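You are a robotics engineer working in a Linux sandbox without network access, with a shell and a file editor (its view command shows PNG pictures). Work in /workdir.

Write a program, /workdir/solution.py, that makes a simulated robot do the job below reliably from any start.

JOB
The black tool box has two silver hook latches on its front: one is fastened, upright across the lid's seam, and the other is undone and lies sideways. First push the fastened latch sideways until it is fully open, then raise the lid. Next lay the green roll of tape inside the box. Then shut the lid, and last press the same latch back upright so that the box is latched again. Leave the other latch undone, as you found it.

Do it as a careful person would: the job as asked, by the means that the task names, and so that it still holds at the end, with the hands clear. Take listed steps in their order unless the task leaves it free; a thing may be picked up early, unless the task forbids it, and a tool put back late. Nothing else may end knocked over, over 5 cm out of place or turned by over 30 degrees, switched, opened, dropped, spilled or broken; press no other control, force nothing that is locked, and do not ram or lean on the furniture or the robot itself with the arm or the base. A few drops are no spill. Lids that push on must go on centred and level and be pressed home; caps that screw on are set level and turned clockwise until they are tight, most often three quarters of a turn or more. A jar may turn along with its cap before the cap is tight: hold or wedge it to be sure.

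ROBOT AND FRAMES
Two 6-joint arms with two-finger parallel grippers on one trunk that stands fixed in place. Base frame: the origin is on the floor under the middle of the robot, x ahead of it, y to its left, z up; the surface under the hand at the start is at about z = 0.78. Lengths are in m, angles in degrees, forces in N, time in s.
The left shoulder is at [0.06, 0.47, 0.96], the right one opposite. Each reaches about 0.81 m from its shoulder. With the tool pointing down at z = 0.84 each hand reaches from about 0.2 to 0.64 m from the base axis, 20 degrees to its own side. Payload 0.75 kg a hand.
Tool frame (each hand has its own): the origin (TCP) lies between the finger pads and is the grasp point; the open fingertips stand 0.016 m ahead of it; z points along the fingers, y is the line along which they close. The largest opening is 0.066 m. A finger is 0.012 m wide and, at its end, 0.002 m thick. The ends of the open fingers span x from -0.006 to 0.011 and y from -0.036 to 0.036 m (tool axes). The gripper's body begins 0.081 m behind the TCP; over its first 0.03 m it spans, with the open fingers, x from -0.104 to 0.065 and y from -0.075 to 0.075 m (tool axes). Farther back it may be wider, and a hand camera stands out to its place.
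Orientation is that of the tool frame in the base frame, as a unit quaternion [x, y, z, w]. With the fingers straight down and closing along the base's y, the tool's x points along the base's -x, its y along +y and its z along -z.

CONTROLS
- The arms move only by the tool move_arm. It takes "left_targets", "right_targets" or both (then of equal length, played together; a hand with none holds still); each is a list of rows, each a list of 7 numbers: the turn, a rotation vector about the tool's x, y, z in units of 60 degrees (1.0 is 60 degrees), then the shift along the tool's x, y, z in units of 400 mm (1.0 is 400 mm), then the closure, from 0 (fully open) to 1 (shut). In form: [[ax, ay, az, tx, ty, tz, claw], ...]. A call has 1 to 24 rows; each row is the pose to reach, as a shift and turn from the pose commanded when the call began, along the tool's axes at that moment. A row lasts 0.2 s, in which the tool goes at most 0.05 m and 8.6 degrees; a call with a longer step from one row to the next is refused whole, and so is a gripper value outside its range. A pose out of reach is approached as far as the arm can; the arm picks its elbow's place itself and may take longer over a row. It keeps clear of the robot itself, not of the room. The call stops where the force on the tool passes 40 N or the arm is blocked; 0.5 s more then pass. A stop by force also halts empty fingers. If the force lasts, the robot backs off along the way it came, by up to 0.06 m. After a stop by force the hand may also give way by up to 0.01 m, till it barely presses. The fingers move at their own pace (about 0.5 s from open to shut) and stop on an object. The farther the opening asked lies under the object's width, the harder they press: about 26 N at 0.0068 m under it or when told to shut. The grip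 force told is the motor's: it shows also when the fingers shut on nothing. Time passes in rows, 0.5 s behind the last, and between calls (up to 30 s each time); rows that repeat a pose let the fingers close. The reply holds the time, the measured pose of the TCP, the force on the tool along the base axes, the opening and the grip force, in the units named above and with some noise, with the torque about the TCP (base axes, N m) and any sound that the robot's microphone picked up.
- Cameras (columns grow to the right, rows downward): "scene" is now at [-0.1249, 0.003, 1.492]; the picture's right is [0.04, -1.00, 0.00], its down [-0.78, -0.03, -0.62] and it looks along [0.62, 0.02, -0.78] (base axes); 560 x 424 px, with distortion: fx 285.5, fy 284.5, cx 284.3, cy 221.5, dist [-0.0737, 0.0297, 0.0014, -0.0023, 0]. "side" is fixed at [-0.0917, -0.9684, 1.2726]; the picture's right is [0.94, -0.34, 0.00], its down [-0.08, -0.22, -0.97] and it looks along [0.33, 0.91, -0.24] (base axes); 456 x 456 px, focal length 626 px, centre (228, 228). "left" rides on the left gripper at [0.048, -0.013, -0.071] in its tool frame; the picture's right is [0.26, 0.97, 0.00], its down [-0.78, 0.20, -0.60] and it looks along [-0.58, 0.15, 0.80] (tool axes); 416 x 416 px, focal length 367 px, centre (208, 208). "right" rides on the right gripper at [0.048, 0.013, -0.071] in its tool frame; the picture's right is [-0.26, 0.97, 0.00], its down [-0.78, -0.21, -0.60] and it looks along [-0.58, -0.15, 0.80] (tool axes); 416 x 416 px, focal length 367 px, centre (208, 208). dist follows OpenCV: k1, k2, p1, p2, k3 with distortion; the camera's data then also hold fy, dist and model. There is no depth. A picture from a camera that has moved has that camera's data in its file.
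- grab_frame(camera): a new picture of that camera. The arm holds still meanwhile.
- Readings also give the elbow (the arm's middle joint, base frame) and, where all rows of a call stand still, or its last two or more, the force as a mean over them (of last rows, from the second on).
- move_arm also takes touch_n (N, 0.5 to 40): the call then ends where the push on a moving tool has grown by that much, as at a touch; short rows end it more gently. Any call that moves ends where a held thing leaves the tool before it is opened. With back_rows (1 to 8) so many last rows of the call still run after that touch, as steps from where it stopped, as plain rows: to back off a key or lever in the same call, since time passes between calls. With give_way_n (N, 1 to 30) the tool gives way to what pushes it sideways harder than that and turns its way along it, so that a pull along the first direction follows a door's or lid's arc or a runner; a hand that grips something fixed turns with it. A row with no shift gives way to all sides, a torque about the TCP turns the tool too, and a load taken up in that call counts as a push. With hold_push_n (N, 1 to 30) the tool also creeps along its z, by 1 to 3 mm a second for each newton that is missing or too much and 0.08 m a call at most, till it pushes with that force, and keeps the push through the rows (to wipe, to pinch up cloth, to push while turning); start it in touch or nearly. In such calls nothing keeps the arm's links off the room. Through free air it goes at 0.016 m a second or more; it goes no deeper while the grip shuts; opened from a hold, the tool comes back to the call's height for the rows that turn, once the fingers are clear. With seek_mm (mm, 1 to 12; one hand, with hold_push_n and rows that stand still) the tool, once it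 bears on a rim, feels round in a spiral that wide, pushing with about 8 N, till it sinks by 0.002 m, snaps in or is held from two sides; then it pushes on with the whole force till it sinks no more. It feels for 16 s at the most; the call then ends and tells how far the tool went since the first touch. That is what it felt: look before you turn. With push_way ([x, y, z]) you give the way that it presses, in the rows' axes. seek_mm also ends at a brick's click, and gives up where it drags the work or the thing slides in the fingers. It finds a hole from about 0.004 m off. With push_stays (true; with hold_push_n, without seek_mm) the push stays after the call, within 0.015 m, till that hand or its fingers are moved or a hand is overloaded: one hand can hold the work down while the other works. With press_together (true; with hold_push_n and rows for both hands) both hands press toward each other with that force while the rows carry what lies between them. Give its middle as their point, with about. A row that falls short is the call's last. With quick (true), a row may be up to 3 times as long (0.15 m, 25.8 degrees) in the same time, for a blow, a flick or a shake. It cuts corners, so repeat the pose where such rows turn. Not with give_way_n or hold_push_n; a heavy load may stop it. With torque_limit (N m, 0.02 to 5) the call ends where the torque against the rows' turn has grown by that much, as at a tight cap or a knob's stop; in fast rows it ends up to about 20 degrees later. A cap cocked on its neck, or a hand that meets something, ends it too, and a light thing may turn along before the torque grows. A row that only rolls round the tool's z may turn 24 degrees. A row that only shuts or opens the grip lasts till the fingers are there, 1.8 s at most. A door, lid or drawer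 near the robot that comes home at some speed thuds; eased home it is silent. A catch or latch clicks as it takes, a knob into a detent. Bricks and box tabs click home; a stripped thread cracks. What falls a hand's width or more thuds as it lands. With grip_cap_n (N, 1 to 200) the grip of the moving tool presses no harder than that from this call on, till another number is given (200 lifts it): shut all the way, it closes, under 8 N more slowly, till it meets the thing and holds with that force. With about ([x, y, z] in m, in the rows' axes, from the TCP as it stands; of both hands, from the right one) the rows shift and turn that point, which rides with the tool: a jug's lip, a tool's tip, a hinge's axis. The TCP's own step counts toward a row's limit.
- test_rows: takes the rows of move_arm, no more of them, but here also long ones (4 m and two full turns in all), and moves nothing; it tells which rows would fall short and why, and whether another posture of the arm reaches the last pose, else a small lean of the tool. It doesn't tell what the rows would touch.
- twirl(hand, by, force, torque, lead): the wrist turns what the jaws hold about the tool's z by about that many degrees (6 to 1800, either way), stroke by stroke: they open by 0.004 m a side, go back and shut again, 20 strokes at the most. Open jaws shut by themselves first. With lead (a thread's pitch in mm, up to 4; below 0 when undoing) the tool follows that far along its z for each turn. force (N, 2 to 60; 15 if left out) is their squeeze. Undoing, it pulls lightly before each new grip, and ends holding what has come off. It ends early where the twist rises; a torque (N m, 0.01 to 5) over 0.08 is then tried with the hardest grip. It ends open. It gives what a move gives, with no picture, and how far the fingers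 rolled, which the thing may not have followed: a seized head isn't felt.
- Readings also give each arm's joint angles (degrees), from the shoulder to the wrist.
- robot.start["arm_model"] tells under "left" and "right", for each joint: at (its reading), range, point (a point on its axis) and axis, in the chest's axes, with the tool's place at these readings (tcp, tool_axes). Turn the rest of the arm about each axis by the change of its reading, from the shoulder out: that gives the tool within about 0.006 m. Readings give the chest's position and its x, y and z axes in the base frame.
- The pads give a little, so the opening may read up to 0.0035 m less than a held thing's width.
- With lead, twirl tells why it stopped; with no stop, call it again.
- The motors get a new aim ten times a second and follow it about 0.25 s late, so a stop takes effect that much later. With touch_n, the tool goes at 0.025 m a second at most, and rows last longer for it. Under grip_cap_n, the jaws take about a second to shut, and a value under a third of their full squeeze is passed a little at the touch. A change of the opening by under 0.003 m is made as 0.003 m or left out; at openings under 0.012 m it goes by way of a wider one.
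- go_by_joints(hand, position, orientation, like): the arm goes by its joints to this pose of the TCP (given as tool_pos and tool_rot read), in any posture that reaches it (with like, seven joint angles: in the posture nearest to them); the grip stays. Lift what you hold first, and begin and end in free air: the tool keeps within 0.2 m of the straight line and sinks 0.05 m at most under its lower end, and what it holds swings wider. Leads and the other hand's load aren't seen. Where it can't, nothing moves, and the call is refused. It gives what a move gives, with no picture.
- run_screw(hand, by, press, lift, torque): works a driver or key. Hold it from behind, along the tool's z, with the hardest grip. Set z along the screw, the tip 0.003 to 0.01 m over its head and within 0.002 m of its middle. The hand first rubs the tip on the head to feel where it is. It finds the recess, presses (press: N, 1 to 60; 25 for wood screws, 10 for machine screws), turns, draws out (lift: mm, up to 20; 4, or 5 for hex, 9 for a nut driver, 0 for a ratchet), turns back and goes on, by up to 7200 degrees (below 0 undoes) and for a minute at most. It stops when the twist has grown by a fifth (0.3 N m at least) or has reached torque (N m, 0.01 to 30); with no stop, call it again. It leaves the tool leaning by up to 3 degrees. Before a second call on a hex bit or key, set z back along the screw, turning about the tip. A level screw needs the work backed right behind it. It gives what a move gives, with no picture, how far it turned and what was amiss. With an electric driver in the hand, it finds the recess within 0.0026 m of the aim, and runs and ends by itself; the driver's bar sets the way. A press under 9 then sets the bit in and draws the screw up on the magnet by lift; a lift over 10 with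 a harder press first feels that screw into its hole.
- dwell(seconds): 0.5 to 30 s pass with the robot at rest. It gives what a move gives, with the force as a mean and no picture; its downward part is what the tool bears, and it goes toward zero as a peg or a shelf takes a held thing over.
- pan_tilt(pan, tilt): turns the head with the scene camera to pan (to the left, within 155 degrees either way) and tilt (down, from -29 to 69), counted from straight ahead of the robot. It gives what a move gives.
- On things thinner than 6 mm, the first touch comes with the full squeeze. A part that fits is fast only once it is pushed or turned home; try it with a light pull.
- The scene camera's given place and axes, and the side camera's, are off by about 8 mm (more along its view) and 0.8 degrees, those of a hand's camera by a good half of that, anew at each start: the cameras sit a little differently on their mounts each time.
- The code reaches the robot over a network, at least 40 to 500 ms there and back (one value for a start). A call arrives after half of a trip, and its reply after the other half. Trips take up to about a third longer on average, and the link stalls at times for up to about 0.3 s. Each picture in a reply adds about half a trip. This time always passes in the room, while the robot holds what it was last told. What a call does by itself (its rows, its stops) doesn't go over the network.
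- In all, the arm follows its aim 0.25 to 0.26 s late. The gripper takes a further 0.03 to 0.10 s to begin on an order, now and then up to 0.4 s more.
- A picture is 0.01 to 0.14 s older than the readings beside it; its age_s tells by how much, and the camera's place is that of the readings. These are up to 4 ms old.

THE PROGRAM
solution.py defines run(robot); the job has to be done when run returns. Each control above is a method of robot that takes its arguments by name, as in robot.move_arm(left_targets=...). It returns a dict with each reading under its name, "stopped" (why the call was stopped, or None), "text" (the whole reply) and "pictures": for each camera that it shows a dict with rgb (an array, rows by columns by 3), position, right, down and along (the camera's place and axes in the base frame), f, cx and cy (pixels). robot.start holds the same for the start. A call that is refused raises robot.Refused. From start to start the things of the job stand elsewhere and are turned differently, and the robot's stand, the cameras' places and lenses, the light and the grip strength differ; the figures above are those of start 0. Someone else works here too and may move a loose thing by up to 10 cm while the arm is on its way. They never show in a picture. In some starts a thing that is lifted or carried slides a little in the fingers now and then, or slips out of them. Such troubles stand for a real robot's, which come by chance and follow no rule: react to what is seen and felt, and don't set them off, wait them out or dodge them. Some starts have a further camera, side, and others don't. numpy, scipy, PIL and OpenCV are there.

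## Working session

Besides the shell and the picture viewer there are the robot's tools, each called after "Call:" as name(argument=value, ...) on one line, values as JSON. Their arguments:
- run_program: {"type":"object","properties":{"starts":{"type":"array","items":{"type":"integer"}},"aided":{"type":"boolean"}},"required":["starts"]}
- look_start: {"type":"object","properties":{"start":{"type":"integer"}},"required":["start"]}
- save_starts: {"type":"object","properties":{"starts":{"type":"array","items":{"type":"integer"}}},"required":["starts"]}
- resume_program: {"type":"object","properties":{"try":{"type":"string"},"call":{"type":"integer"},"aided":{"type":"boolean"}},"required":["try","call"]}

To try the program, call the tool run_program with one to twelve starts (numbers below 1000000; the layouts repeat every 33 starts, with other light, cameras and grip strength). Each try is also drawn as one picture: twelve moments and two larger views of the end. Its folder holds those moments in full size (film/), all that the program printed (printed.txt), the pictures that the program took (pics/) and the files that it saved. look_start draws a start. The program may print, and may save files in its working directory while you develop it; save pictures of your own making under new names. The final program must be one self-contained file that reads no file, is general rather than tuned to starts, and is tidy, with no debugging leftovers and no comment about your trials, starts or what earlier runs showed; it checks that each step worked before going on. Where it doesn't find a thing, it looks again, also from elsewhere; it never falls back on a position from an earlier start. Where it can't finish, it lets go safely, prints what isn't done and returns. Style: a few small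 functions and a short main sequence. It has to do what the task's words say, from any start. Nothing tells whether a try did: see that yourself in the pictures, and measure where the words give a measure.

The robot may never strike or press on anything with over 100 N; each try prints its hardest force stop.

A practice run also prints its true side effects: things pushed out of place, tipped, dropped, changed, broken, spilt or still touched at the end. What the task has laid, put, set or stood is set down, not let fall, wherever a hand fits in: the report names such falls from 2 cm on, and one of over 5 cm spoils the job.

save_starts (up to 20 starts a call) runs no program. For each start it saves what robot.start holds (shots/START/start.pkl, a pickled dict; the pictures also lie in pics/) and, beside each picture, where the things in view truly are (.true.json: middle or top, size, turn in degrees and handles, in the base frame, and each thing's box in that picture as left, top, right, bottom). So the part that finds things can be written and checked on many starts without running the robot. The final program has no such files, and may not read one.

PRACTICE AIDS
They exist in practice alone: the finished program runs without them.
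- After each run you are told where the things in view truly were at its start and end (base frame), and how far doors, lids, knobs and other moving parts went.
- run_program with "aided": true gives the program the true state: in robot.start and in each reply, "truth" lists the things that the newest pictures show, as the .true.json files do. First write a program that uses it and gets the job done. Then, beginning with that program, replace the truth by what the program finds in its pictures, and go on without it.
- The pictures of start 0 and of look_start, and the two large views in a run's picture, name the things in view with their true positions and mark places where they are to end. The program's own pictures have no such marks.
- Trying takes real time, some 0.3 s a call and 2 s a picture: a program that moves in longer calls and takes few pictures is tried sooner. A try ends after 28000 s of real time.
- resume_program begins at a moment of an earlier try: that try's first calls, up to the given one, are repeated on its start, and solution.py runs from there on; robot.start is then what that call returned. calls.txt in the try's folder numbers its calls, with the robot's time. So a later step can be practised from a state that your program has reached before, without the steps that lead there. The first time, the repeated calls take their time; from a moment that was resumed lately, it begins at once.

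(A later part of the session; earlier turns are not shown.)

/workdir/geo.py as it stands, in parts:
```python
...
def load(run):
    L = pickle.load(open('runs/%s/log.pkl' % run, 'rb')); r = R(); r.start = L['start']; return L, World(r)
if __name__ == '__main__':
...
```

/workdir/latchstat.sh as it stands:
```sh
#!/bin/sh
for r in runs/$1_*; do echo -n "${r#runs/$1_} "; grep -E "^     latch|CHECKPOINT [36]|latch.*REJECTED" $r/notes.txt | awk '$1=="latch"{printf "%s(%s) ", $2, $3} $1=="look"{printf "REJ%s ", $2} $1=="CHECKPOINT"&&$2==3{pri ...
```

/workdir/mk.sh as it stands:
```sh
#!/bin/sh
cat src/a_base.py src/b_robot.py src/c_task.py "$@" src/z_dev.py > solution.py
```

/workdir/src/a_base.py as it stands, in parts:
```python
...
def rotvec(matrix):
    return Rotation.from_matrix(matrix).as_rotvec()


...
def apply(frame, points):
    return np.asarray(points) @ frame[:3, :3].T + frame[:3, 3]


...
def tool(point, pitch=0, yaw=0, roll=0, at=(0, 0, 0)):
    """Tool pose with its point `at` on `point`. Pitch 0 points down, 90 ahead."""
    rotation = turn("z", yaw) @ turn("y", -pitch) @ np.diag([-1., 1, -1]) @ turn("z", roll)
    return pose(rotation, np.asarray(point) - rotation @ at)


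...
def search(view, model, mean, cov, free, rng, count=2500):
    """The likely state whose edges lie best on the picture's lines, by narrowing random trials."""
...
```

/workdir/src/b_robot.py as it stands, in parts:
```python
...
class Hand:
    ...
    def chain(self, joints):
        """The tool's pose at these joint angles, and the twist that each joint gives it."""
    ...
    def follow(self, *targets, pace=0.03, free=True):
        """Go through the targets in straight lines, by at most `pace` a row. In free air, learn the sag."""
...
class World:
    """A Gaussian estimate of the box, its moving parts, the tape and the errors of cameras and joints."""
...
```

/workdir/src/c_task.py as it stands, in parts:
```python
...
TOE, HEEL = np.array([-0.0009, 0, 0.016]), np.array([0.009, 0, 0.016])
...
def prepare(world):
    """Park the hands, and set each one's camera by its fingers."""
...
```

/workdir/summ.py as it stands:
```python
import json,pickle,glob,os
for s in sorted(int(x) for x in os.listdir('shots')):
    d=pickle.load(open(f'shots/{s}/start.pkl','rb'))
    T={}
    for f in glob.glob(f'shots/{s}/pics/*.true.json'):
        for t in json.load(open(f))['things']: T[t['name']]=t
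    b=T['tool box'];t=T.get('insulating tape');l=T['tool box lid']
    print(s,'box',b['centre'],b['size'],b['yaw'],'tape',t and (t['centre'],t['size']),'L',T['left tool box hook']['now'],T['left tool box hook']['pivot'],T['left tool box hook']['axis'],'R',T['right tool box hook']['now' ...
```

```bash
cd /workdir; sed -n '/CHECKPOINT 6/,$p' runs/023_start21/notes.txt | cut -c1-220 | head -60; ./latchstat.sh 023; grep -l "meet the robot" runs/*/printed.txt
```

```text
CHECKPOINT 6 138
  look 140 survey scene match 0.95  shift  [-0.4] [332.4 160.   -1.2] [321.7 106. ] 1.6s T h 90.0 l -0.0 b [0.327, 0.155] -92.0 t [0.321, 0.101, 0.793] 0
move 141 box_held right err [-3.7  1.9 -6.1] F [-11.  -15.9 -10.4] w 65.9 lead [ 0.4  1.3 -1.2 -0.3  0.3  0. ] T h 90.0 l -0.0 b [0.327, 0.155] -92.0 t [0.321, 0.101, 0.793] 0
  look 142 box_held right match 0.94  shift [ 3.3 -1.3  1.9] [-0.4] [332.2 160.2  -1.3] [323.9 105.9] 0.6s T h 90.0 l -0.0 b [0.327, 0.155] -92.0 t [0.321, 0.101, 0.793] 0
move 144 box_held right err [0.5 2.5 0.2] F [1.5 0.  6.2] w 0.0 lead [ 0.2  0.8  0.3 -0.2 -0.5  0.1] T h 90.0 l -0.0 b [0.327, 0.155] -92.0 t [0.321, 0.101, 0.793] 0
move 145 box_held right err [1.7 0.2 1.3] F [2.5 3.  7. ] w 0.0 lead [-0.   0.7  0.7  0.  -0.6 -0.1] T h 90.0 l -0.0 b [0.327, 0.155] -92.0 t [0.321, 0.101, 0.793] 0
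move 146 box_held right err [ 4.8  6.2 28.5] F [ 8.3  9.7 27.8] w 0.0 lead [-0.   2.8  1.7 -0.3  0.5 -0.4] T h 90.0 l -0.0 b [0.327, 0.155] -92.0 t [0.321, 0.101, 0.793] 0
move 147 face_latch left err [-1.4 -0.7 -0.9] F [ 0.  -1.3  6.7] w 65.9 lead [ 0.1  0.5  0.2  0.5 -0.3  0. ] T h 90.0 l -0.0 b [0.327, 0.155] -92.0 t [0.321, 0.101, 0.793] 0
  look 148 face_latch left match 0.87  shift [6.3 2.6 0.4] [0.] [331.3 159.6  -1.1] [323.6 105.5] 0.9s T h 90.0 l -0.0 b [0.327, 0.155] -92.0 t [0.321, 0.101, 0.793] 0
     latch 90.0 90.0
   !! 149 move_arm ["left hand out of reach, approached as far as the arm can: row 8 (row 8: the arm would meet the robot's body; short by 0.004 m and 1.0 degrees)"]
move 149 push_latch left err [0.6 2.9 2.9] F [ 1.4 14.4  4.2] w 65.9 lead [ 0. -0.  0. -0. -0.  0.] T h 90.0 l -0.0 b [0.327, 0.155] -92.0 t [0.321, 0.101, 0.793] 0
move 150 at_work left err [-4.  -3.4 -5.7] F [ 0.9  2.1 -9.1] w 65.9 lead [ 0.  -2.8  0.3  0.9 -0.4 -0.8] T h 90.0 l -0.0 b [0.327, 0.155] -92.0 t [0.321, 0.101, 0.793] 0
move 151 at_work left err [-0.2  1.6  0.5] F [-0.4 -2.8 -6.7] w 65.9 lead [-0.4 -2.4 -0.2  0.4 -0.3 -0.7] T h 90.0 l -0.0 b [0.327, 0.155] -92.0 t [0.321, 0.101, 0.793] 0
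move 152 at_work left err [-5.3 -1.1  0.8] F [ -8.1   3.1 -10.1] w 65.9 lead [-0.4  1.5 -1.5 -0.3  1.1 -0.7] T h 90.0 l -0.0 b [0.327, 0.155] -92.0 t [0.321, 0.101, 0.793] 0
move 153 at_work right err [-0.1 -0.3  0.1] F [ 2.4  3.6 22.8] w 0.0 lead [ 0.   3.   1.3 -0.5  0.9 -0.2] T h 90.0 l -0.0 b [0.327, 0.155] -92.0 t [0.321, 0.101, 0.793] 0
move 154 at_work right err [ -1.1  -2.6 -34.7] F [ 0.  -0.1 -7.9] w 0.0 lead [ 0.  -1.3 -0.8 -0.4  0.2  0.4] T h 90.0 l -0.0 b [0.327, 0.154] -92.0 t [0.321, 0.101, 0.793] 0
move 155 at_work right err [-2.1 -2.9  5.1] F [10.2  6.8  6. ] w 0.0 lead [ 0.3  0.2 -0.2 -0.4  0.4  0.5] T h 90.0 l -0.0 b [0.327, 0.154] -92.0 t [0.321, 0.101, 0.793] 0
  look 158 survey scene match 0.92  shift  [-0.4] [331.5 158.9  -1.4] [323.6 105.5] 0.5s T h 90.0 l -0.0 b [0.327, 0.154] -92.0 t [0.321, 0.101, 0.793] 0
move 159 box_held right err [-2.2  3.2 -6.6] F [-11.5 -15.5  -9.5] w 65.9 lead [ 0.2  1.1 -0.9 -0.1  0.1 -0.2] T h 90.0 l -0.0 b [0.327, 0.154] -92.0 t [0.321, 0.101, 0.793] 0
  look 160 box_held right match 0.95  shift [ 0.7  0.2 -0.1] [-0.4] [331.4 158.9  -1.4] [323.6 105.5] 1.6s T h 90.0 l -0.0 b [0.327, 0.154] -92.0 t [0.321, 0.101, 0.793] 0
move 162 box_held right err [0.4 2.8 0.7] F [3.3 3.2 7.7] w 0.0 lead [-0.   0.8  0.4  0.1 -0.2 -0.6] T h 90.0 l -0.0 b [0.327, 0.154] -92.0 t [0.321, 0.101, 0.793] 0
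move 163 box_held right err [ 1.3 -0.8  0.8] F [2.8 3.5 9.4] w 0.0 lead [-0.1  1.   0.2 -0.2  0.  -0.1] T h 90.0 l -0.0 b [0.327, 0.154] -92.0 t [0.321, 0.101, 0.793] 0
move 164 box_held right err [ 4.6  5.3 28.7] F [ 6.   6.8 28.8] w 0.0 lead [ 0.   3.   1.5 -0.8  0.3  0.2] T h 90.0 l -0.0 b [0.327, 0.154] -92.0 t [0.321, 0.101, 0.793] 0
move 165 face_latch left err [ 3.  -7.4 -3.1] F [ 0.  -1.7  7.3] w 65.9 lead [-0.2 -0.7  1.3  0.7 -0.5 -0.8] T h 90.0 l -0.0 b [0.327, 0.154] -92.0 t [0.321, 0.101, 0.793] 0
  look 166 face_latch left match 0.85  shift [0.6 0.2 0.1] [0.] [331.1 158.9  -1.3] [323.6 105.5] 1.1s T h 90.0 l -0.0 b [0.327, 0.154] -92.0 t [0.321, 0.101, 0.793] 0
     latch 90.0 90.0
move 167 push_latch left err [1.3 1.6 2.2] F [ 1.1 13.2  3.7] w 65.9 lead [-0.2 -0.3  0.6  0.  -0.2 -0.1] T h 90.0 l -0.0 b [0.327, 0.154] -92.0 t [0.321, 0.101, 0.793] 0
   !! 168 move_arm ["left hand out of reach, approached as far as the arm can: row 1 (row 1: the arm would meet the robot's body; short by 0.007 m and 1.0 degrees)"]
move 168 push_latch left err [1.4 1.4 2.3] F [ 1.1 12.3  4.3] w 65.9 lead [ 0. -0.  0. -0. -0.  0.] T h 90.0 l -0.0 b [0.327, 0.154] -92.0 t [0.321, 0.101, 0.793] 0
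move 169 at_work left err [ 3.9 -1.6 -4.4] F [ 1.   2.5 -7.1] w 65.9 lead [ 0.2 -2.1 -0.3  0.5 -0.1 -0.6] T h 90.0 l -0.0 b [0.327, 0.154] -92.0 t [0.321, 0.101, 0.793] 0
move 170 at_work left err [-1.5  0.  -1. ] F [ 1.7 -0.7 -7.2] w 65.9 lead [ 0.  -2.  -0.7  0.   0.2 -0.4] T h 90.0 l -0.0 b [0.327, 0.154] -92.0 t [0.321, 0.101, 0.793] 0
move 171 at_work left err [-5.1  0.8  1.9] F [ -8.3   3.1 -10. ] w 65.9 lead [-0.2  1.3 -1.4 -0.2  0.5 -0.6] T h 90.0 l -0.0 b [0.327, 0.154] -92.0 t [0.321, 0.101, 0.793] 0
move 172 at_work right err [-0.1 -0.2  0.1] F [ 1.   1.6 22.6] w 0.0 lead [ 0.1  3.1  1.2 -0.9  0.7  0.4] T h 90.0 l -0.0 b [0.327, 0.154] -92.0 t [0.321, 0.101, 0.793] 0
move 173 at_work right err [ -0.8  -1.6 -34.7] F [ -2.1  -2.1 -10.6] w 0.0 lead [ 0.  -1.2 -1.1 -0.6  0.5  0.4] T h 90.0 l -0.0 b [0.327, 0.154] -92.0 t [0.321, 0.1, 0.793] 0
move 174 at_work right err [ 0.7 -0.8  6.5] F [10.1  7.9  6.9] w 0.0 lead [ 0.2 -0.4  0.4 -0.5  0.4  0.5] T h 90.0 l -0.0 b [0.327, 0.154] -92.0 t [0.321, 0.1, 0.793] 0
  look 177 survey scene match 0.93  shift  [-0.4] [331.2 158.8  -1.3] [323.6 105.5] 1.3s T h 90.0 l -0.0 b [0.327, 0.154] -92.0 t [0.321, 0.1, 0.793] 0
move 178 box_held right err [-1.4  0.7 -4.5] F [-11.6 -16.2 -10.8] w 65.6 lead [ 0.3  0.8 -0.4  0.  -0.  -0.1] T h 90.0 l -0.0 b [0.327, 0.154] -92.0 t [0.321, 0.1, 0.793] 0
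  look 179 box_held right match 0.97  shift [0.1 0.4 0. ] [-0.5] [331.3 158.7  -1.3] [323.6 105.5] 1.0s T h 90.0 l -0.0 b [0.327, 0.154] -92.0 t [0.321, 0.1, 0.793] 0
move 181 box_held right err [-2.1  1.6  2.6] F [3.2 3.6 7.2] w 0.0 lead [ 0.   1.   0.5 -0.1 -0.6 -0.3] T h 90.0 l -0.0 b [0.327, 0.154] -92.0 t [0.321, 0.1, 0.793] 0
move 182 box_held right err [ 1.4 -0.5  0.8] F [ 6.2  8.6 14.6] w 0.0 lead [-0.   1.3  0.1 -0.8  0.1  0.3] T h 90.0 l -0.0 b [0.327, 0.154] -92.0 t [0.321, 0.1, 0.793] 0
move 183 box_held right err [ 3.9  5.5 28.7] F [ 7.4  7.5 31.3] w 0.0 lead [ 0.3  3.2  1.6 -0.7  0.1  0.2] T h 90.0 l -0.0 b [0.327, 0.154] -92.0 t [0.321, 0.1, 0.793] 0
move 184 face_latch left err [ 0.5 -4.3 -2.1] F [ 0.9 -0.6  6.4] w 65.9 lead [-0.1  0.2  0.3  0.3 -0.4 -0.6] T h 90.0 l -0.0 b [0.327, 0.154] -92.0 t [0.321, 0.1, 0.793] 0
  look 185 face_latch left match 0.85  shift [0.7 0.2 0.1] [0.] [331.1 158.6  -1.3] [323.6 105.4] 1.0s T h 90.0 l -0.0 b [0.327, 0.154] -92.0 t [0.321, 0.1, 0.793] 0
     latch 90.0 90.0
move 186 push_latch left err [3.3 0.1 2. ] F [ 1.3 14.6  4.7] w 65.9 lead [ 0.1  0.7 -0.4 -0.3  0.5  0.8] T h 90.0 l -0.0 b [0.327, 0.154] -92.0 t [0.321, 0.1, 0.793] 0
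   !! 187 move_arm ["left hand out of reach, approached as far as the arm can: row 1 (row 1: the arm would meet the robot's body; short by 0.008 m and 1.0 degrees)"]
move 187 push_latch left err [ 3.7 -0.2  2.4] F [ 0.3 14.   3.9] w 65.9 lead [ 0. -0.  0. -0. -0.  0.] T h 90.0 l -0.0 b [0.327, 0.154] -92.0 t [0.321, 0.1, 0.793] 0
move 188 at_work left err [ 1.4 -3.5 -5.5] F [ 1.4  2.3 -8.7] w 65.9 lead [ 0.2 -2.2 -0.   0.2 -0.1 -0.2] T h 90.0 l -0.0 b [0.327, 0.154] -92.0 t [0.321, 0.1, 0.793] 0
move 189 at_work left err [-1.6  0.5 -1.6] F [ 0.9 -1.4 -8.2] w 65.9 lead [-0.  -2.1 -0.6 -0.1  0.1 -0.6] T h 90.0 l -0.0 b [0.327, 0.154] -92.0 t [0.321, 0.1, 0.793] 0
move 190 at_work left err [-3.4  0.6  4.5] F [ -8.1   2.7 -10.6] w 65.9 lead [-0.1  0.9 -0.5 -0.3  0.1 -0.5] T h 90.0 l -0.0 b [0.327, 0.154] -92.0 t [0.321, 0.1, 0.793] 0
move 191 at_work right err [-0.2 -0.2  0.1] F [ 1.  -1.  23.2] w 0.0 lead [ 0.3  3.5  1.2 -0.7  0.7  0.2] T h 90.0 l -0.0 b [0.327, 0.154] -92.0 t [0.321, 0.1, 0.793] 0
move 192 at_work right err [ -0.4  -1.1 -33.5] F [-3.4 -6.2 -9.3] w 0.0 lead [ 0.1 -0.8 -1.  -0.2  0.6  0.3] T h 90.0 l -0.0 b [0.327, 0.154] -92.0 t [0.32, 0.1, 0.793] 0
move 193 at_work right err [-2.8  1.4  4.4] F [9.6 7.4 6.8] w 0.0 lead [ 0.3 -0.1  0.1 -0.7  0.4  0.7] T h 90.0 l -0.0 b [0.327, 0.154] -92.0 t [0.32, 0.1, 0.793] 0
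  look 196 survey scene match 0.94  shift  [-0.5] [331.1 158.3  -1.4] [323.6 105.4] 0.6s T h 90.0 l -0.0 b [0.327, 0.154] -92.0 t [0.32, 0.1, 0.793] 0
move 197 box_held right err [-0.2  0.1 -6.4] F [-11.8 -16.4 -10.7] w 65.9 lead [ 0.4  1.2 -1.2 -0.2  0.4 -0.3] T h 90.0 l -0.0 b [0.327, 0.154] -92.0 t [0.32, 0.1, 0.793] 0
  look 198 box_held right match 0.94  shift [ 0.1  0.  -0.3] [-0.5] [331.1 158.4  -1.4] [323.6 105.5] 0.7s T h 90.0 l -0.0 b [0.327, 0.154] -92.0 t [0.32, 0.1, 0.793] 0
move 200 box_held right err [ 0.8  1.3 -1.1] F [1.2 2.1 5.9] w 0.0 lead [ 0.3  0.9 -0.2 -0.   0.1 -0.1] T h 90.0 l -0.0 b [0.327, 0.154] -92.0 t [0.32, 0.1, 0.793] 0
move 201 box_held right err [-0.4  0.8  1.5] F [2.4 4.  6.7] w 0.0 lead [-0.2  1.1 -0.1 -0.1  0.2  0.3] T h 90.0 l -0.0 b [0.327, 0.154] -92.0 t [0.32, 0.1, 0.793] 0
move 202 box_held right err [ 3.1  6.8 28.6] F [ 6.8  8.5 28.5] w 0.0 lead [-0.2  2.9  1.5 -0.7  0.1  0.1] T h 90.0 l -0.0 b [0.327, 0.154] -92.0 t [0.32, 0.1, 0.793] 0
start106 1.2(0.0) 1.3(0.0) 0.2(0.0) 0.2(0.0) 26.1(26.0) 50.4(50.5) 74.7(75.3) 90.0(90.0) 90.0(90.0) 
      | 90.0(90.0) 90.0(90.0) 90.0(90.0) 76.1(75.9) 47.3(47.3) 12.2(12.1) 0.2(-0.0) 0.1(0.0) 
start110 0.7(0.0) 0.5(0.0) 0.0(0.0) 0.3(0.0) 26.6(27.4) 56.6(56.9) 83.7(83.5) 90.0(90.0) 90.0(90.0) 
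      | 90.0(90.0) 90.0(90.0) 89.8(90.0) 69.5(70.5) 39.5(39.8) 8.6(8.9) 0.5(-0.0) 0.3(0.0) 
start111 0.6(0.0) 0.2(0.0) 0.0(0.0) 0.0(0.0) 29.0(29.9) 52.5(52.7) 76.9(77.5) 89.4(90.0) 90.0(90.0) 
      | 90.0(90.0) 90.0(90.0) 90.0(90.0) 68.3(68.5) 35.8(35.8) 5.4(4.8) 0.5(-0.0) 0.1(0.0) 
start112 0.3(0.0) 0.4(0.0) 0.0(0.0) 0.0(0.0) 27.3(26.2) 52.6(53.0) 82.9(82.3) 90.0(90.0) 90.0(90.0) 
      | 90.0(90.0) 90.0(90.0) 90.0(90.0) 67.2(67.0) 37.6(36.8) 6.8(6.5) 0.6(-0.0) 0.0(0.0) 
start113 1.5(0.0) 0.7(0.0) 0.1(0.0) 0.5(0.0) 28.3(28.5) 55.6(55.5) 79.4(80.1) 90.0(90.0) 90.0(90.0) 
      | 90.0(90.0) 90.0(90.0) 90.0(90.0) 72.4(72.7) 40.4(40.3) 9.7(9.4) 0.7(-0.0) 0.3(0.0) 
start114 0.6(0.0) 0.4(0.0) 0.0(0.0) 0.0(0.0) 24.7(24.6) 50.5(50.7) 76.3(75.7) 90.0(90.0) 90.0(90.0) 
      | 90.0(90.0) 90.0(90.0) 90.0(90.0) 71.4(71.9) 39.9(39.8) 9.5(9.4) 0.4(-0.0) 0.3(0.0) 
start115 0.8(0.0) 0.3(0.0) 0.0(0.0) 0.1(0.0) 26.4(26.6) 56.9(57.1) 81.1(81.7) 90.0(90.0) 90.0(90.0) 
      | 90.0(90.0) 90.0(90.0) 89.6(90.0) 70.4(71.6) 38.3(38.3) 7.6(7.8) 0.1(-0.0) 0.4(0.0) 
start2 0.9(0.0) 0.3(0.0) 0.0(0.0) 0.2(0.0) 22.9(22.7) 51.4(51.5) 76.8(75.8) 90.0(90.0) 90.0(90.0) 
      | 90.0(90.0) 90.0(90.0) 90.0(90.0) 74.2(74.2) 46.4(46.6) 10.2(9.7) 0.3(-0.0) 0.0(0.0) 
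start21 3.1(0.0) 1.9(0.0) 0.3(0.0) 0.3(0.0) 27.8(28.3) 55.1(55.2) 80.3(80.8) 89.4(90.0) 90.0(90.0) 
      | 90.0(90.0) 90.0(90.0) 90.0(90.0) 89.9(90.0) 
start23 0.1(0.0) 0.4(0.0) 0.0(0.0) 0.0(0.0) 28.3(28.7) 53.3(53.6) 77.1(77.0) 90.0(90.0) 90.0(90.0) 
      | 90.0(90.0) 86.7(90.0) 89.9(90.0) 78.6(79.6) 52.7(53.1) 17.8(17.8) 0.0(-0.0) 0.0(0.0) 
start29 0.6(0.0) 0.3(0.0) 0.0(0.0) 0.2(0.0) 27.1(28.1) 54.3(54.4) 80.1(79.8) 90.0(90.0) 90.0(90.0) 
      | 90.0(90.0) 90.0(90.0) 90.0(90.0) 63.2(62.9) 36.6(36.3) 8.7(8.7) 0.0(-0.0) 0.1(0.0) 
start30 0.4(0.0) 0.8(0.0) 0.2(0.0) 0.1(0.0) 23.1(22.7) 52.7(53.1) 75.8(76.4) 90.0(90.0) 90.0(90.0) 
      | 90.0(90.0) 90.0(90.0) 90.0(90.0) 76.3(77.3) 48.6(49.5) 13.9(13.9) 0.4(-0.0) 0.4(0.0) 
runs/015_start18/printed.txt
runs/017_start6/printed.txt
runs/018_start6/printed.txt
runs/023_start21/printed.txt
```

View /workdir/runs/023_start21/film.png

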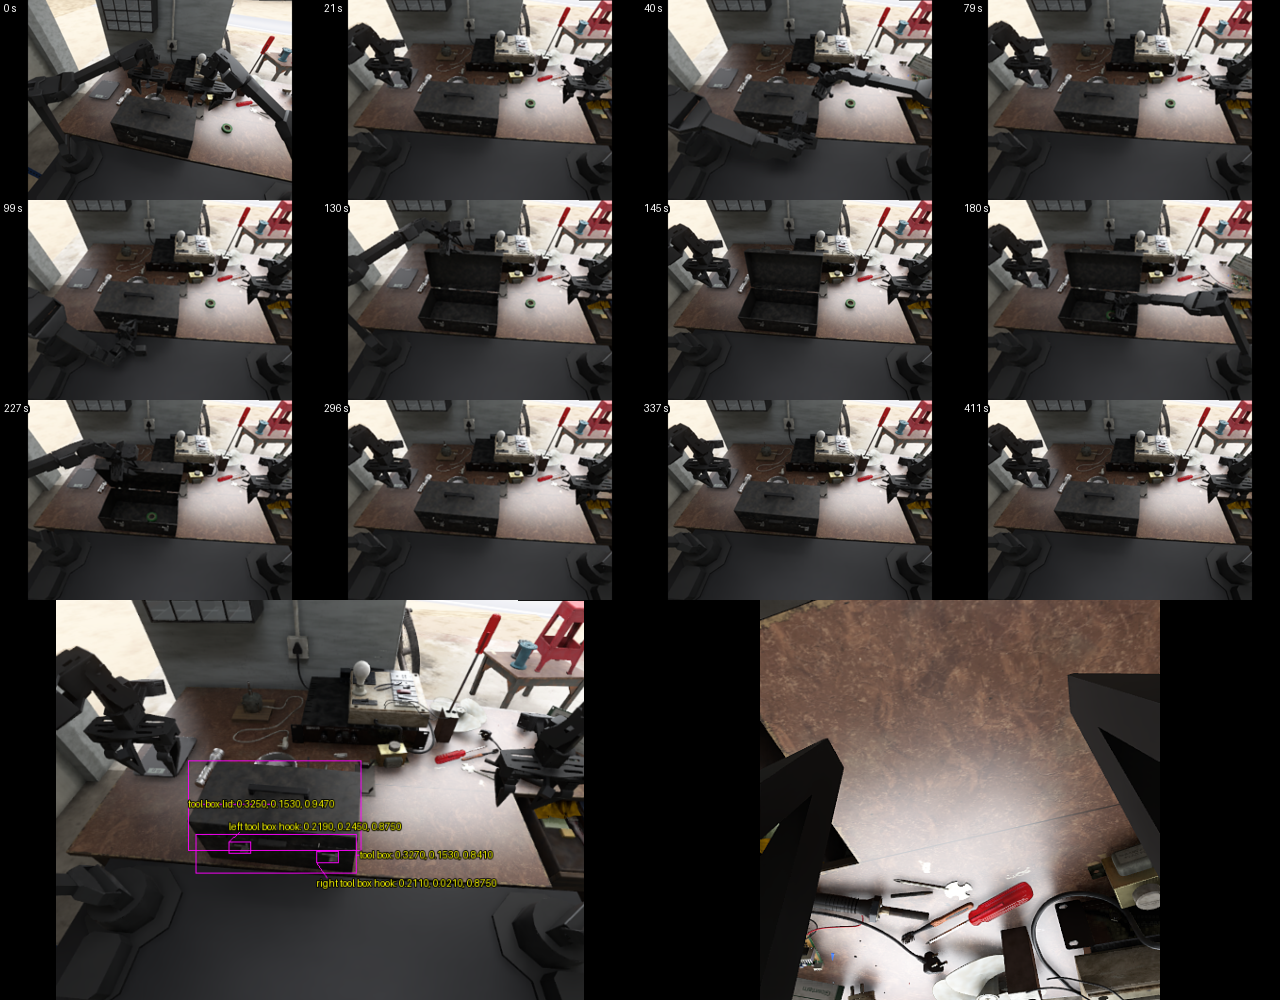

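```bash
cd /workdir; cat deck.py; python3 summ.py 2>/dev/null | cut -c1-70 | sort -k3 | head -12; grep -h "meet the robot" runs/*/printed.txt | cut -c1-220
```

```text
import pickle, glob, sys, numpy as np
src = open('src/a_base.py').read() + open('src/b_robot.py').read()
exec(src)
class R: pass
for d in sorted(sum([glob.glob('runs/%s_*' % a) for a in sys.argv[1:]], [])):
    try: L = pickle.load(open(d + '/log.pkl', 'rb'))
    except Exception: continue
    r = R(); r.start = L['start']; h = Hand(r, 'left')
    out = []
    for m in L['moves']:
        if m['side'] != 'left': continue
        aim = h.chain(m['q'] + m['lead'])[0]; rd = h.chain(m['q'])[0]
        c = apply(aim, [0, 0, -0.08])
        if c[2] < 0.935: out.append('%d:(%.0f,%.0f|%.0f)' % (m['n'], c[0] * 1000, c[2] * 1000, apply(rd, [0, 0, -0.08])[2] * 1000))
    print(d[5:], ' '.join(out))
38 box [0.314, 0.116, 0.841] [0.4, 0.208, 0.123] -86.0 tape ([0.363, -
5 box [0.314, 0.116, 0.841] [0.4, 0.208, 0.123] -86.0 tape ([0.363, -0
32 box [0.32, 0.186, 0.841] [0.4, 0.208, 0.123] -83.0 tape ([0.343, -0
21 box [0.327, 0.156, 0.841] [0.4, 0.208, 0.123] -92.0 tape ([0.455, -
36 box [0.334, 0.165, 0.841] [0.4, 0.208, 0.123] -99.0 tape ([0.283, -
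3 box [0.334, 0.165, 0.841] [0.4, 0.208, 0.123] -99.0 tape ([0.283, -0
17 box [0.335, 0.138, 0.841] [0.4, 0.208, 0.123] -83.0 tape ([0.282, -
22 box [0.339, 0.224, 0.841] [0.4, 0.208, 0.123] -85.0 tape ([0.255, -
8 box [0.342, 0.208, 0.841] [0.4, 0.208, 0.123] -85.0 tape ([0.279, -0
19 box [0.345, 0.06, 0.841] [0.4, 0.208, 0.123] -98.0 tape ([0.377, -0
29 box [0.346, 0.106, 0.841] [0.4, 0.208, 0.123] -94.0 tape ([0.499, -
12 box [0.348, 0.137, 0.841] [0.4, 0.208, 0.123] -91.0 tape ([0.265, -
   !! 47 move_arm ["left hand out of reach, approached as far as the arm can: row 2 (row 2: the arm would meet the robot's body; short by 0.005 m and 0.0 degrees)"]
   !! 47 move_arm ["left hand out of reach, approached as far as the arm can: row 1 (row 1: the arm would meet the robot's body; short by 0.016 m and 1.0 degrees)"]
   !! 48 move_arm ["left hand out of reach, approached as far as the arm can: row 2 (row 2: the arm would meet the robot's body; short by 0.012 m and 1.0 degrees)"]
   !! 127 move_arm ["left hand out of reach, approached as far as the arm can: row 1 (row 1: the arm would meet the robot's body; short by 0.033 m and 2.0 degrees)"]
   !! 171 move_arm ["left hand out of reach, approached as far as the arm can: row 2 (row 2: the arm would meet the robot's body; short by 0.021 m and 4.0 degrees)"]
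{'stopped': None, 'text': "left hand would fall short: row 1 (row 1: the arm would meet the robot's body; short by 0.049 m and 0.0 degrees; no clear posture reaches the last pose from here)", 'left hand would fall short'
-x 0.08 left hand would fall short: row 1 (row 1: the arm would meet the robot's body; short by 0.004 m and 0.0 degrees; no clear posture reaches the last pose from here; it does with the tool turned by [2.0,
+y 0.08 left hand would fall short: row 1 (row 1: the arm would meet the robot's body; short by 0.01 m and 0.0 degrees; no clear posture reaches the last pose from here; it does with the tool turned by [2.0, 
-z 0.01 left hand would fall short: row 1 (row 1: the arm would meet the robot's body; short by 0.01 m and 0.0 degrees; no clear posture reaches the last pose from here; it does with the tool turned by [2.0, 
-z 0.02 left hand would fall short: row 1 (row 1: the arm would meet the robot's body; short by 0.02 m and 0.0 degrees; no clear posture reaches the last pose from here; it does with the tool turned by [2.0, 
-z 0.04 left hand would fall short: row 1 (row 1: the arm would meet the robot's body; short by 0.04 m and 0.0 degrees; no clear posture reaches the last pose from here)
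-z 0.08 left hand would fall short: row 1 (row 1: the arm would meet the robot's body; short by 0.08 m and 0.0 degrees; no clear posture reaches the last pose from here)
pitch+5 [0, 0, -0.02] left hand would fall short: row 1 (row 1: the arm would meet the robot's body; short by 0.02 m and 5.0 degrees; no clear posture reaches the last pose from here; it does with the tool turned by [2.0
pitch+5 [0, 0, -0.04] left hand would fall short: row 1 (row 1: the arm would meet the robot's body; short by 0.04 m and 5.0 degrees; no clear posture reaches the last pose from here; it does with the tool turned by [5.0
pitch-5 [0, 0, 0] left hand would fall short: row 1 (row 1: the arm would meet the robot's body; short by 0.0 m and 5.0 degrees; no clear posture reaches the last pose from here; it does with the tool turned by [2.0, 1
pitch-5 [0, 0, -0.02] left hand would fall short: row 1 (row 1: the arm would meet the robot's body; short by 0.02 m and 5.0 degrees; no clear posture reaches the last pose from here; it does with the tool turned by [5.0
pitch-5 [0, 0, -0.04] left hand would fall short: row 1 (row 1: the arm would meet the robot's body; short by 0.04 m and 5.0 degrees; no clear posture reaches the last pose from here)
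pitch-5 [-0.03, 0, 0] left hand would fall short: row 1 (row 1: the arm would meet the robot's body; short by 0.03 m and 5.0 degrees; no clear posture reaches the last pose from here; it does with the tool turned by [2.0
pitch-5 [0, -0.03, 0] left hand would fall short: row 1 (row 1: the arm would meet the robot's body; short by 0.03 m and 5.0 degrees; no clear posture reaches the last pose from here; it does with the tool turned by [2.0
yaw-8 [0, 0, -0.02] left hand would fall short: row 1 (row 1: the arm would meet the robot's body; short by 0.02 m and 8.0 degrees; no clear posture reaches the last pose from here; it does with the tool turned by [4.0, 
yaw-8 [0, 0, -0.04] left hand would fall short: row 1 (row 1: the arm would meet the robot's body; short by 0.04 m and 8.0 degrees; no clear posture reaches the last pose from here)
yaw+8 [0, 0, -0.02] left hand would fall short: row 1 (row 1: the arm would meet the robot's body; short by 0.02 m and 8.0 degrees; no clear posture reaches the last pose from here; it does with the tool turned by [0.0, 
yaw+8 [0, 0, -0.04] left hand would fall short: row 1 (row 1: the arm would meet the robot's body; short by 0.04 m and 8.0 degrees; no clear posture reaches the last pose from here)
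   !! 149 move_arm ["left hand out of reach, approached as far as the arm can: row 8 (row 8: the arm would meet the robot's body; short by 0.004 m and 1.0 degrees)"]
   !! 168 move_arm ["left hand out of reach, approached as far as the arm can: row 1 (row 1: the arm would meet the robot's body; short by 0.007 m and 1.0 degrees)"]
   !! 187 move_arm ["left hand out of reach, approached as far as the arm can: row 1 (row 1: the arm would meet the robot's body; short by 0.008 m and 1.0 degrees)"]
   !! 206 move_arm ["left hand out of reach, approached as far as the arm can: row 1 (row 1: the arm would meet the robot's body; short by 0.007 m and 1.0 degrees)"]
```

```bash
cd /workdir; cat > /tmp/probe2.py <<'EOF'

def run(robot):
    world = World(robot); prepare(world); left = world.left
    left.follow(tool([0.17, 0.03, 1.0], 40, 0), pace=0.04)
    left.follow(tool([0.2, 0.03, 0.9], 55, 5), pace=0.04)
    import re
    def short(target):
        s = inv(left.aim) @ target
        t = robot.r.test_rows(left_targets=[[*(np.degrees(rotvec(s[:3, :3])) / 60).tolist(), *(s[:3, 3] / 0.4).tolist(), 0.0]])['text']
        m = re.search(r'short by ([\d.]+) m', t)
        return (float(m[1]) * 1000 if m else 0), ('body' in t)
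    for pitch, yaw in ((55, 5), (45, 5), (35, 5), (45, -10), (55, -10)):
        for y in (-0.02, 0.04, 0.12):
            out = []
            for x in (0.15, 0.17, 0.19, 0.21, 0.23, 0.26):
                d, b = short(tool([x, y, 0.80], pitch, yaw, at=TOE + [0, -0.0335, 0]))
                out.append('%.0f%s' % (800 + d, 'b' if b else ' '))
            print(pitch, yaw, y, out)
EOF
./mk.sh /tmp/probe2.py
```

```text
(no output)
```

Call:
run_program(starts=[21], aided=true)

```text
start 21: the program ran to its end; ended at 33 s after 94 calls; force stops 0; side effects: none; picture: runs/024_start21/film.png
truly, at the start (base frame, m): right tool box hook middle [0.213, 0.041, 0.905], turned to 0.0 degrees (shut 0.0, open 90.0); tool box lid middle [0.325, 0.156, 0.947], turned to -0.0 degrees (shut 0.0, open 105.0); insulating tape middle [0.455, -0.256, 0.789], turned 57.0 degrees; left tool box hook middle [0.219, 0.247, 0.875], turned to 90.0 degrees (shut 0.0, open 90.0); tool box middle [0.327, 0.156, 0.841], turned -92.0 degrees; steel parts dish middle [0.57, 0.23, 0.801], turned -90.0 degrees; tin of nuts middle [0.535, 0.35, 0.8], turned -90.0 degrees; spare heating element middle [0.578, 0.059, 0.793], turned 60.0 degrees; stick of solder middle [0.59, 0.12, 0.782], turned -84.0 degrees
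truly, at the end (base frame, m): right tool box hook middle [0.213, 0.041, 0.905], turned to 0.0 degrees (shut 0.0, open 90.0); tool box lid middle [0.325, 0.156, 0.947], turned to -0.0 degrees (shut 0.0, open 105.0); insulating tape middle [0.455, -0.256, 0.789], turned 57.0 degrees; tool box middle [0.327, 0.156, 0.841], turned -92.0 degrees; left tool box hook middle [0.219, 0.247, 0.875], turned to 90.0 degrees (shut 0.0, open 90.0); spare heating element middle [0.578, 0.059, 0.793], turned 60.0 degrees; new pointed soldering bit middle [0.586, 0.0, 0.783], turned -90.0 degrees; soldering iron rest middle [0.569, -0.08, 0.8], turned -90.0 degrees; stick of solder middle [0.59, 0.12, 0.782], turned -84.0 degrees; steel parts dish middle [0.57, 0.23, 0.801], turned -90.0 degrees
truly, parts that move: right tool box hook turns from 0 (shut) to 90 (open) degrees: 0 at the start, 0 to 0 on the way, 0 at the end; tool box lid turns from 0 (shut) to 105 (open) degrees: -0 at the start, -0 to -0 on the way, -0 at the end; left tool box hook turns from 0 (shut) to 90 (open) degrees: 90 at the start, 90 to 90 on the way, 90 at the end
55 5 -0.02 ['851b', '842b', '833b', '829b', '829b', '830b']
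55 5 0.04 ['854b', '844b', '837b', '831b', '831b', '833b']
55 5 0.12 ['876b', '865b', '856b', '849b', '849b', '851b']
45 5 -0.02 ['848b', '840b', '831b', '821b', '812b', '812b']
45 5 0.04 ['853b', '843b', '833b', '823b', '813b', '814b']
45 5 0.12 ['874b', '863b', '851b', '838b', '824b', '824b']
35 5 -0.02 ['847b', '838b', '828b', '815b', '800 ', '800 ']
35 5 0.04 ['850b', '841b', '830b', '818b', '800 ', '800 ']
35 5 0.12 ['872b', '862b', '847b', '829b', '800 ', '800 ']
45 -10 -0.02 ['846b', '835b', '826b', '817b', '812b', '814b']
45 -10 0.04 ['849b', '838b', '829b', '820b', '815b', '817b']
45 -10 0.12 ['871b', '859b', '846b', '832b', '825b', '826b']
55 -10 -0.02 ['846b', '837b', '829b', '828b', '829b', '831b']
55 -10 0.04 ['850b', '840b', '832b', '831b', '832b', '835b']
55 -10 0.12 ['872b', '860b', '852b', '850b', '851b', '853b']
calls 4 time 9.3 low matches []
```

```bash
cd /workdir; cat > deck2.py <<'EOF'
from geo import *
for d in sorted(sum([glob.glob('runs/%s_*' % a) for a in sys.argv[1:]], [])):
    try: L, w = load(d[5:])
    except Exception: continue
    h=w.left; ck=pickle.load(open(d+'/check.pkl','rb'))
    if '6' not in ck: continue
    n0=ck['6'][0]; out=[]; offs=[]
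    for m in L['moves']:
        if m['side']!='left' or m['n']<n0: continue
        aim=h.chain(m['q']+m['lead'])[0]; p=apply(aim, TOE+[0,-0.0335,0])
        e=[e for e in L['log'] if e['n']<m['n'] and 'after' in e][-1]
        t=apply(h.chain(m['q']+e['after'][w.ERRORS['left']])[0], TOE+[0,-0.0335,0])
        if p[2]<0.865: out.append('(%.0f,%.0f)'%(p[0]*1000,p[2]*1000)); offs.append((p-t)*1000)
    print(d[5:].ljust(13), np.mean(offs,0) if offs else '', ' '.join(out[:7]))
EOF
python3 deck2.py 016 017 020 021 023
```

```text
(no output)
```

```bash
cd /workdir; sed -i 's/except Exception: continue/except Exception as x: print(d, repr(x)); continue/' deck2.py; python3 deck2.py 023 | head -3; sed -i "s/r = R(); r.start = L\['start'\]; return/r = R(); r.start = dict(L['start']); r.start['pictures'] = {s: [e for e in L['log'] if e['camera'] == s][0]['picture'] for s in ('left', 'right')}; return/" geo.py;  python3 deck2.py 016 017 020 021 023
```

```text
runs/023_start106 KeyError('pictures')
runs/023_start110 KeyError('pictures')
runs/023_start111 KeyError('pictures')
016_start10   [-7.2 -9.9 -7. ] (283,839) (281,840) (316,839)
016_start13   [-5.4 -1.   2.4] (224,845) (220,852) (221,855) (255,845) (257,845)
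016_start17   [8.1 4.8 7.3] (213,841) (207,852) (212,858) (243,853) (244,856)
016_start19   [4.1 6.5 4.1] (193,844) (185,862) (221,845)
016_start21   [-0.2 11.1 -1.2] (191,841) (181,851) (185,859) (186,841) (217,839)
016_start22   [ 0.9 16.4 -5.1] (216,837) (209,845) (245,846) (243,850) (240,837) (242,835)
016_start25   [-2.4  0.   6.7] (268,842) (261,855) (264,857) (266,861) (297,857) (293,861) (294,846)
016_start29   [-2.2  7.1  6.5] (206,845) (198,846) (232,854) (230,861)
016_start3    [-14.2 -15.8   7.7] (161,851) (153,862) (156,862) (155,853) (185,850) (186,847)
016_start32   [-3.2  1.1  7.2] (199,848) (194,849) (227,858)
016_start5    [-1.8  2.8  8.7] (191,840) (184,855) (182,858) (187,853) (217,856) (217,861)
016_start8    [-1.9  8.1  6.1] (219,844) (211,854) (211,857) (243,853) (246,854)
017_start1    [ 3.3  4.4 -4.8] (249,835) (242,834) (245,845) (276,846)
017_start10   [-9.6 -7.4 -7.2] (283,838) (283,839) (315,836)
017_start15   [ 5.3  2.5 10.6] (223,847) (215,846) (247,856) (249,865)
017_start19   [4.8 9.8 1.6] (193,844) (185,844) (219,841) (216,836) (220,853) (220,858)
017_start2    [-7.3  3.4  4. ] (249,849) (246,856) (245,862) (244,856) (280,844) (280,839) (278,844)
017_start26   [ 1.9  5.7 -0.2] (295,840) (295,857) (329,840) (330,839)
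017_start28   [-6.9  1.8  4.3] (262,835) (255,845) (260,854) (255,849) (293,853)
017_start3    [-15.2 -11.5   4.5] (163,850) (152,848) (156,857) (187,847) (184,846)
017_start4    [2.5 3.5 3.7] (252,842) (244,853) (248,855) (244,858) (280,847) (276,841) (278,841)
017_start6     
017_start7    [2.3 0.5 3.7] (252,845) (244,862) (281,846) (276,841)
017_start9    [-1.3  6.6 -6. ] (241,832) (236,847) (234,846) (237,850) (269,836) (264,829) (266,834)
020_start0    [6.7 9.1 8.4] (266,852) (257,854) (291,850)
020_start11   [1.5 3.8 8.1] (252,845) (245,856) (279,855)
020_start14   [5.7 4.8 4.6] (254,851) (248,851) (286,850) (286,845)
020_start16   [4.2 7.7 3.2] (248,842) (244,843) (244,857) (277,839) (277,838) (275,857) (278,858)
020_start18   [-9.8 -7.7  5.9] (230,841) (223,840) (258,853) (254,864)
020_start20   [ 6.4 -1.7  4.7] (254,849) (248,850) (284,847)
020_start23   [7.1 1.4 7.4] (258,840) (254,840) (292,855) (296,860)
020_start24   [-6.6 -9.8  8.8] (239,851) (238,863) (269,851) (271,849)
020_start27   [-8.5 -7.3  6. ] (210,841) (202,852) (234,857)
020_start30   [ 0.9  9.6 -3.6] (254,836) (250,837) (247,847) (251,855) (283,838) (284,837)
020_start31   [ 4.2 13.1  5.4] (258,846) (249,856) (250,862) (281,845) (280,838)
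020_start6    [  2.3  14.9 -12.7] (253,831) (247,825) (284,827) (285,830) (281,824) (283,847)
021_start100  [ 3.5  7.5 -1.3] (250,831) (243,831) (247,846) (247,846) (279,855) (279,833) (278,838)
021_start101  [-2.5  2.4  3.2] (250,838) (245,850) (246,854) (278,841) (273,834)
021_start102  [-14.1 -17.9   5.9] (156,845) (150,843) (182,841) (184,857)
021_start103  [3.2 3.1 5. ] (247,839) (247,840) (279,837) (274,849) (279,856)
021_start104  [-3.5  1.8  7.6] (191,841) (183,851) (180,838) (217,850) (218,859)
021_start105  [  3.8  15.3 -10. ] (256,826) (247,826) (251,840) (246,840) (282,833) (283,824) (280,827)
021_start106  [ 0.4 -1.7  4.6] (250,839) (243,837) (242,849) (242,851) (276,839) (278,841) (277,851)
021_start107  [-0.8  5.1  4.6] (214,838) (208,837) (210,846) (212,853) (242,849)
021_start108  [-0.6  3.7 -1. ] (241,829) (237,845) (270,843)
021_start109  [ -7.3 -15.1  -1.2] (285,834) (282,835) (316,832) (315,852)
021_start23   [ 2.3 -2.1  8.8] (259,837) (251,830) (287,854) (289,859) (285,861)
021_start30   [ 1.   9.6 -2.1] (253,833) (250,849) (249,848) (284,837) (284,834) (284,832)
023_start106  [-0.6  2.1 -0.9] (248,837) (241,840) (276,841)
023_start110  [-0.4  1.4 -2.3] (248,841) (245,836) (284,839)
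023_start111  [ 0.6 -7.3  7.2] (198,845) (190,844) (225,855)
023_start112  [-6.2 -0.6  5. ] (227,844) (221,849) (222,851) (254,840)
023_start113  [ 5.9 -4.1  8.9] (254,843) (248,859) (284,847)
023_start114  [4.  6.2 9.4] (222,842) (214,854) (217,855) (249,843)
023_start115  [5.7 5.8 2.9] (249,837) (244,853) (247,848) (280,837) (282,838) (277,837) (281,850)
023_start2    [-4.   2.4  1.6] (250,841) (241,835) (278,839) (278,849) (280,857) (275,835)
023_start21   [-2.2 10.9 -4.5] (185,839) (186,839) (185,839) (186,836) (186,839) (185,837) (182,840)
023_start23   [-1.6 -2.2 -2.7] (250,836) (244,838) (278,839)
023_start29   [0.3 4.2 5.4] (202,839) (193,839) (198,840) (228,849) (226,850) (226,854)
023_start30   [ 2.7  9.8 -0.8] (255,835) (248,847) (247,848) (286,839) (286,837) (283,833)
```

```bash
cd /workdir; cat > deck2.py <<'EOF'
from geo import *
R_=[]
for d in sorted(sum([glob.glob('runs/%s_*' % a) for a in sys.argv[1:]], [])):
    L, w = load(d[5:]); h=w.left; ck=pickle.load(open(d+'/check.pkl','rb'))
    if '6' not in ck: continue
    row=[]
    for a,b in ((2,3),(3,4),(5,6),(6,7)):
        n0=ck[str(a)][0]; n1=ck[str(b)][0] if str(b) in ck else 9999; out=[]
        for m in L['moves']:
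            if m['side']!='left' or not n0<m['n']<n1: continue
            aim=h.chain(m['q']+m['lead'])[0]; c=apply(aim,[0,0,-0.08])*1000; p=apply(aim, HEEL+[0,-0.0335,0])*1000
            out.append((c[2],c[0],p[2],p[0],np.degrees(np.arccos(-aim[2,2]))))
        row.append(min(out) if out else (999,0,0,0,0))
    R_.append((row[3], d[5:], row))
for _,d,row in sorted(R_)[:24]: print(d.ljust(13), ' | '.join('c %.0f,%.0f heel %.0f,%.0f p%.0f'%r for r in row))
print(np.sort([r[2][1][0] for r in R_])[:12], np.sort([r[2][2][0] for r in R_])[:12])
EOF
python3 deck2.py 016 017 020 021 023
```

```text
021_start23   c 940,218 heel 867,274 p46 | c 917,193 heel 872,282 p83 | c 925,192 heel 880,281 p83 | c 883,169 heel 822,245 p56
021_start105  c 930,214 heel 852,264 p40 | c 921,199 heel 868,286 p78 | c 921,204 heel 868,291 p78 | c 886,205 heel 817,277 p50
020_start6    c 926,207 heel 848,257 p40 | c 915,204 heel 864,292 p79 | c 923,199 heel 871,287 p79 | c 887,203 heel 817,275 p50
021_start109  c 935,243 heel 861,296 p45 | c 915,226 heel 865,313 p80 | c 921,231 heel 871,319 p80 | c 887,237 heel 824,310 p53
021_start100  c 934,203 heel 860,256 p42 | c 916,197 heel 863,284 p79 | c 925,191 heel 872,278 p78 | c 888,163 heel 823,237 p51
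023_start110  c 931,202 heel 856,258 p46 | c 927,189 heel 880,278 p82 | c 930,188 heel 885,278 p83 | c 888,162 heel 827,240 p57
021_start108  c 934,197 heel 857,247 p41 | c 919,188 heel 866,274 p78 | c 926,187 heel 875,275 p79 | c 889,162 heel 822,234 p51
017_start9    c 934,197 heel 857,246 p41 | c 909,185 heel 864,277 p83 | c 914,183 heel 868,274 p83 | c 889,186 heel 821,258 p51
021_start30   c 928,212 heel 851,266 p43 | c 927,196 heel 877,285 p80 | c 929,201 heel 880,290 p81 | c 889,203 heel 824,278 p54
023_start23   c 928,202 heel 853,257 p46 | c 919,187 heel 873,276 p82 | c 929,184 heel 882,273 p82 | c 889,168 heel 828,245 p56
021_start101  c 935,202 heel 860,256 p43 | c 921,188 heel 872,277 p81 | c 929,189 heel 881,278 p81 | c 890,193 heel 826,268 p53
023_start2    c 933,207 heel 859,261 p44 | c 925,191 heel 877,280 p81 | c 929,189 heel 880,278 p81 | c 890,160 heel 827,236 p54
023_start30   c 926,208 heel 849,262 p43 | c 926,197 heel 877,286 p80 | c 929,195 heel 882,285 p82 | c 891,201 heel 825,277 p54
017_start1    c 935,201 heel 861,254 p42 | c 908,188 heel 864,279 p84 | c 914,191 heel 870,283 p84 | c 891,162 heel 826,236 p51
021_start106  c 940,204 heel 865,259 p46 | c 921,189 heel 876,279 p83 | c 927,184 heel 879,274 p82 | c 891,162 heel 828,238 p55
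017_start10   c 933,241 heel 859,293 p44 | c 911,230 heel 866,320 p83 | c 912,232 heel 868,322 p84 | c 892,236 heel 828,310 p54
016_start25   c 932,230 heel 858,294 p45 | c 914,144 heel 873,237 p86 | c 915,172 heel 875,265 p86 | c 892,210 heel 830,290 p55
020_start23   c 931,212 heel 857,269 p46 | c 916,190 heel 871,280 p83 | c 923,194 heel 878,284 p83 | c 892,171 heel 831,248 p57
017_start19   c 933,143 heel 858,192 p45 | c 914,99 heel 875,189 p86 | c 922,153 heel 883,244 p87 | c 892,138 heel 828,210 p55
023_start106  c 932,201 heel 857,255 p45 | c 925,189 heel 878,278 p82 | c 931,184 heel 883,273 p82 | c 892,166 heel 829,242 p55
023_start115  c 931,204 heel 856,257 p43 | c 922,189 heel 873,278 p81 | c 929,191 heel 881,279 p81 | c 893,195 heel 829,271 p54
021_start107  c 937,172 heel 861,230 p43 | c 923,141 heel 873,230 p80 | c 927,138 heel 878,227 p80 | c 893,125 heel 829,202 p53
021_start104  c 937,144 heel 863,203 p46 | c 923,115 heel 877,206 p82 | c 926,118 heel 880,209 p82 | c 893,97 heel 830,175 p55
023_start29   c 934,150 heel 858,201 p45 | c 927,148 heel 881,237 p82 | c 932,146 heel 887,235 p83 | c 893,113 heel 831,187 p56
[900.8 908.  908.7 909.8 911.1 911.2 911.3 912.1 912.3 913.2 913.6 913.6] [903.2 909.8 911.5 912.1 912.4 912.8 913.6 913.7 915.  915.2 916.2 916.8]
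```

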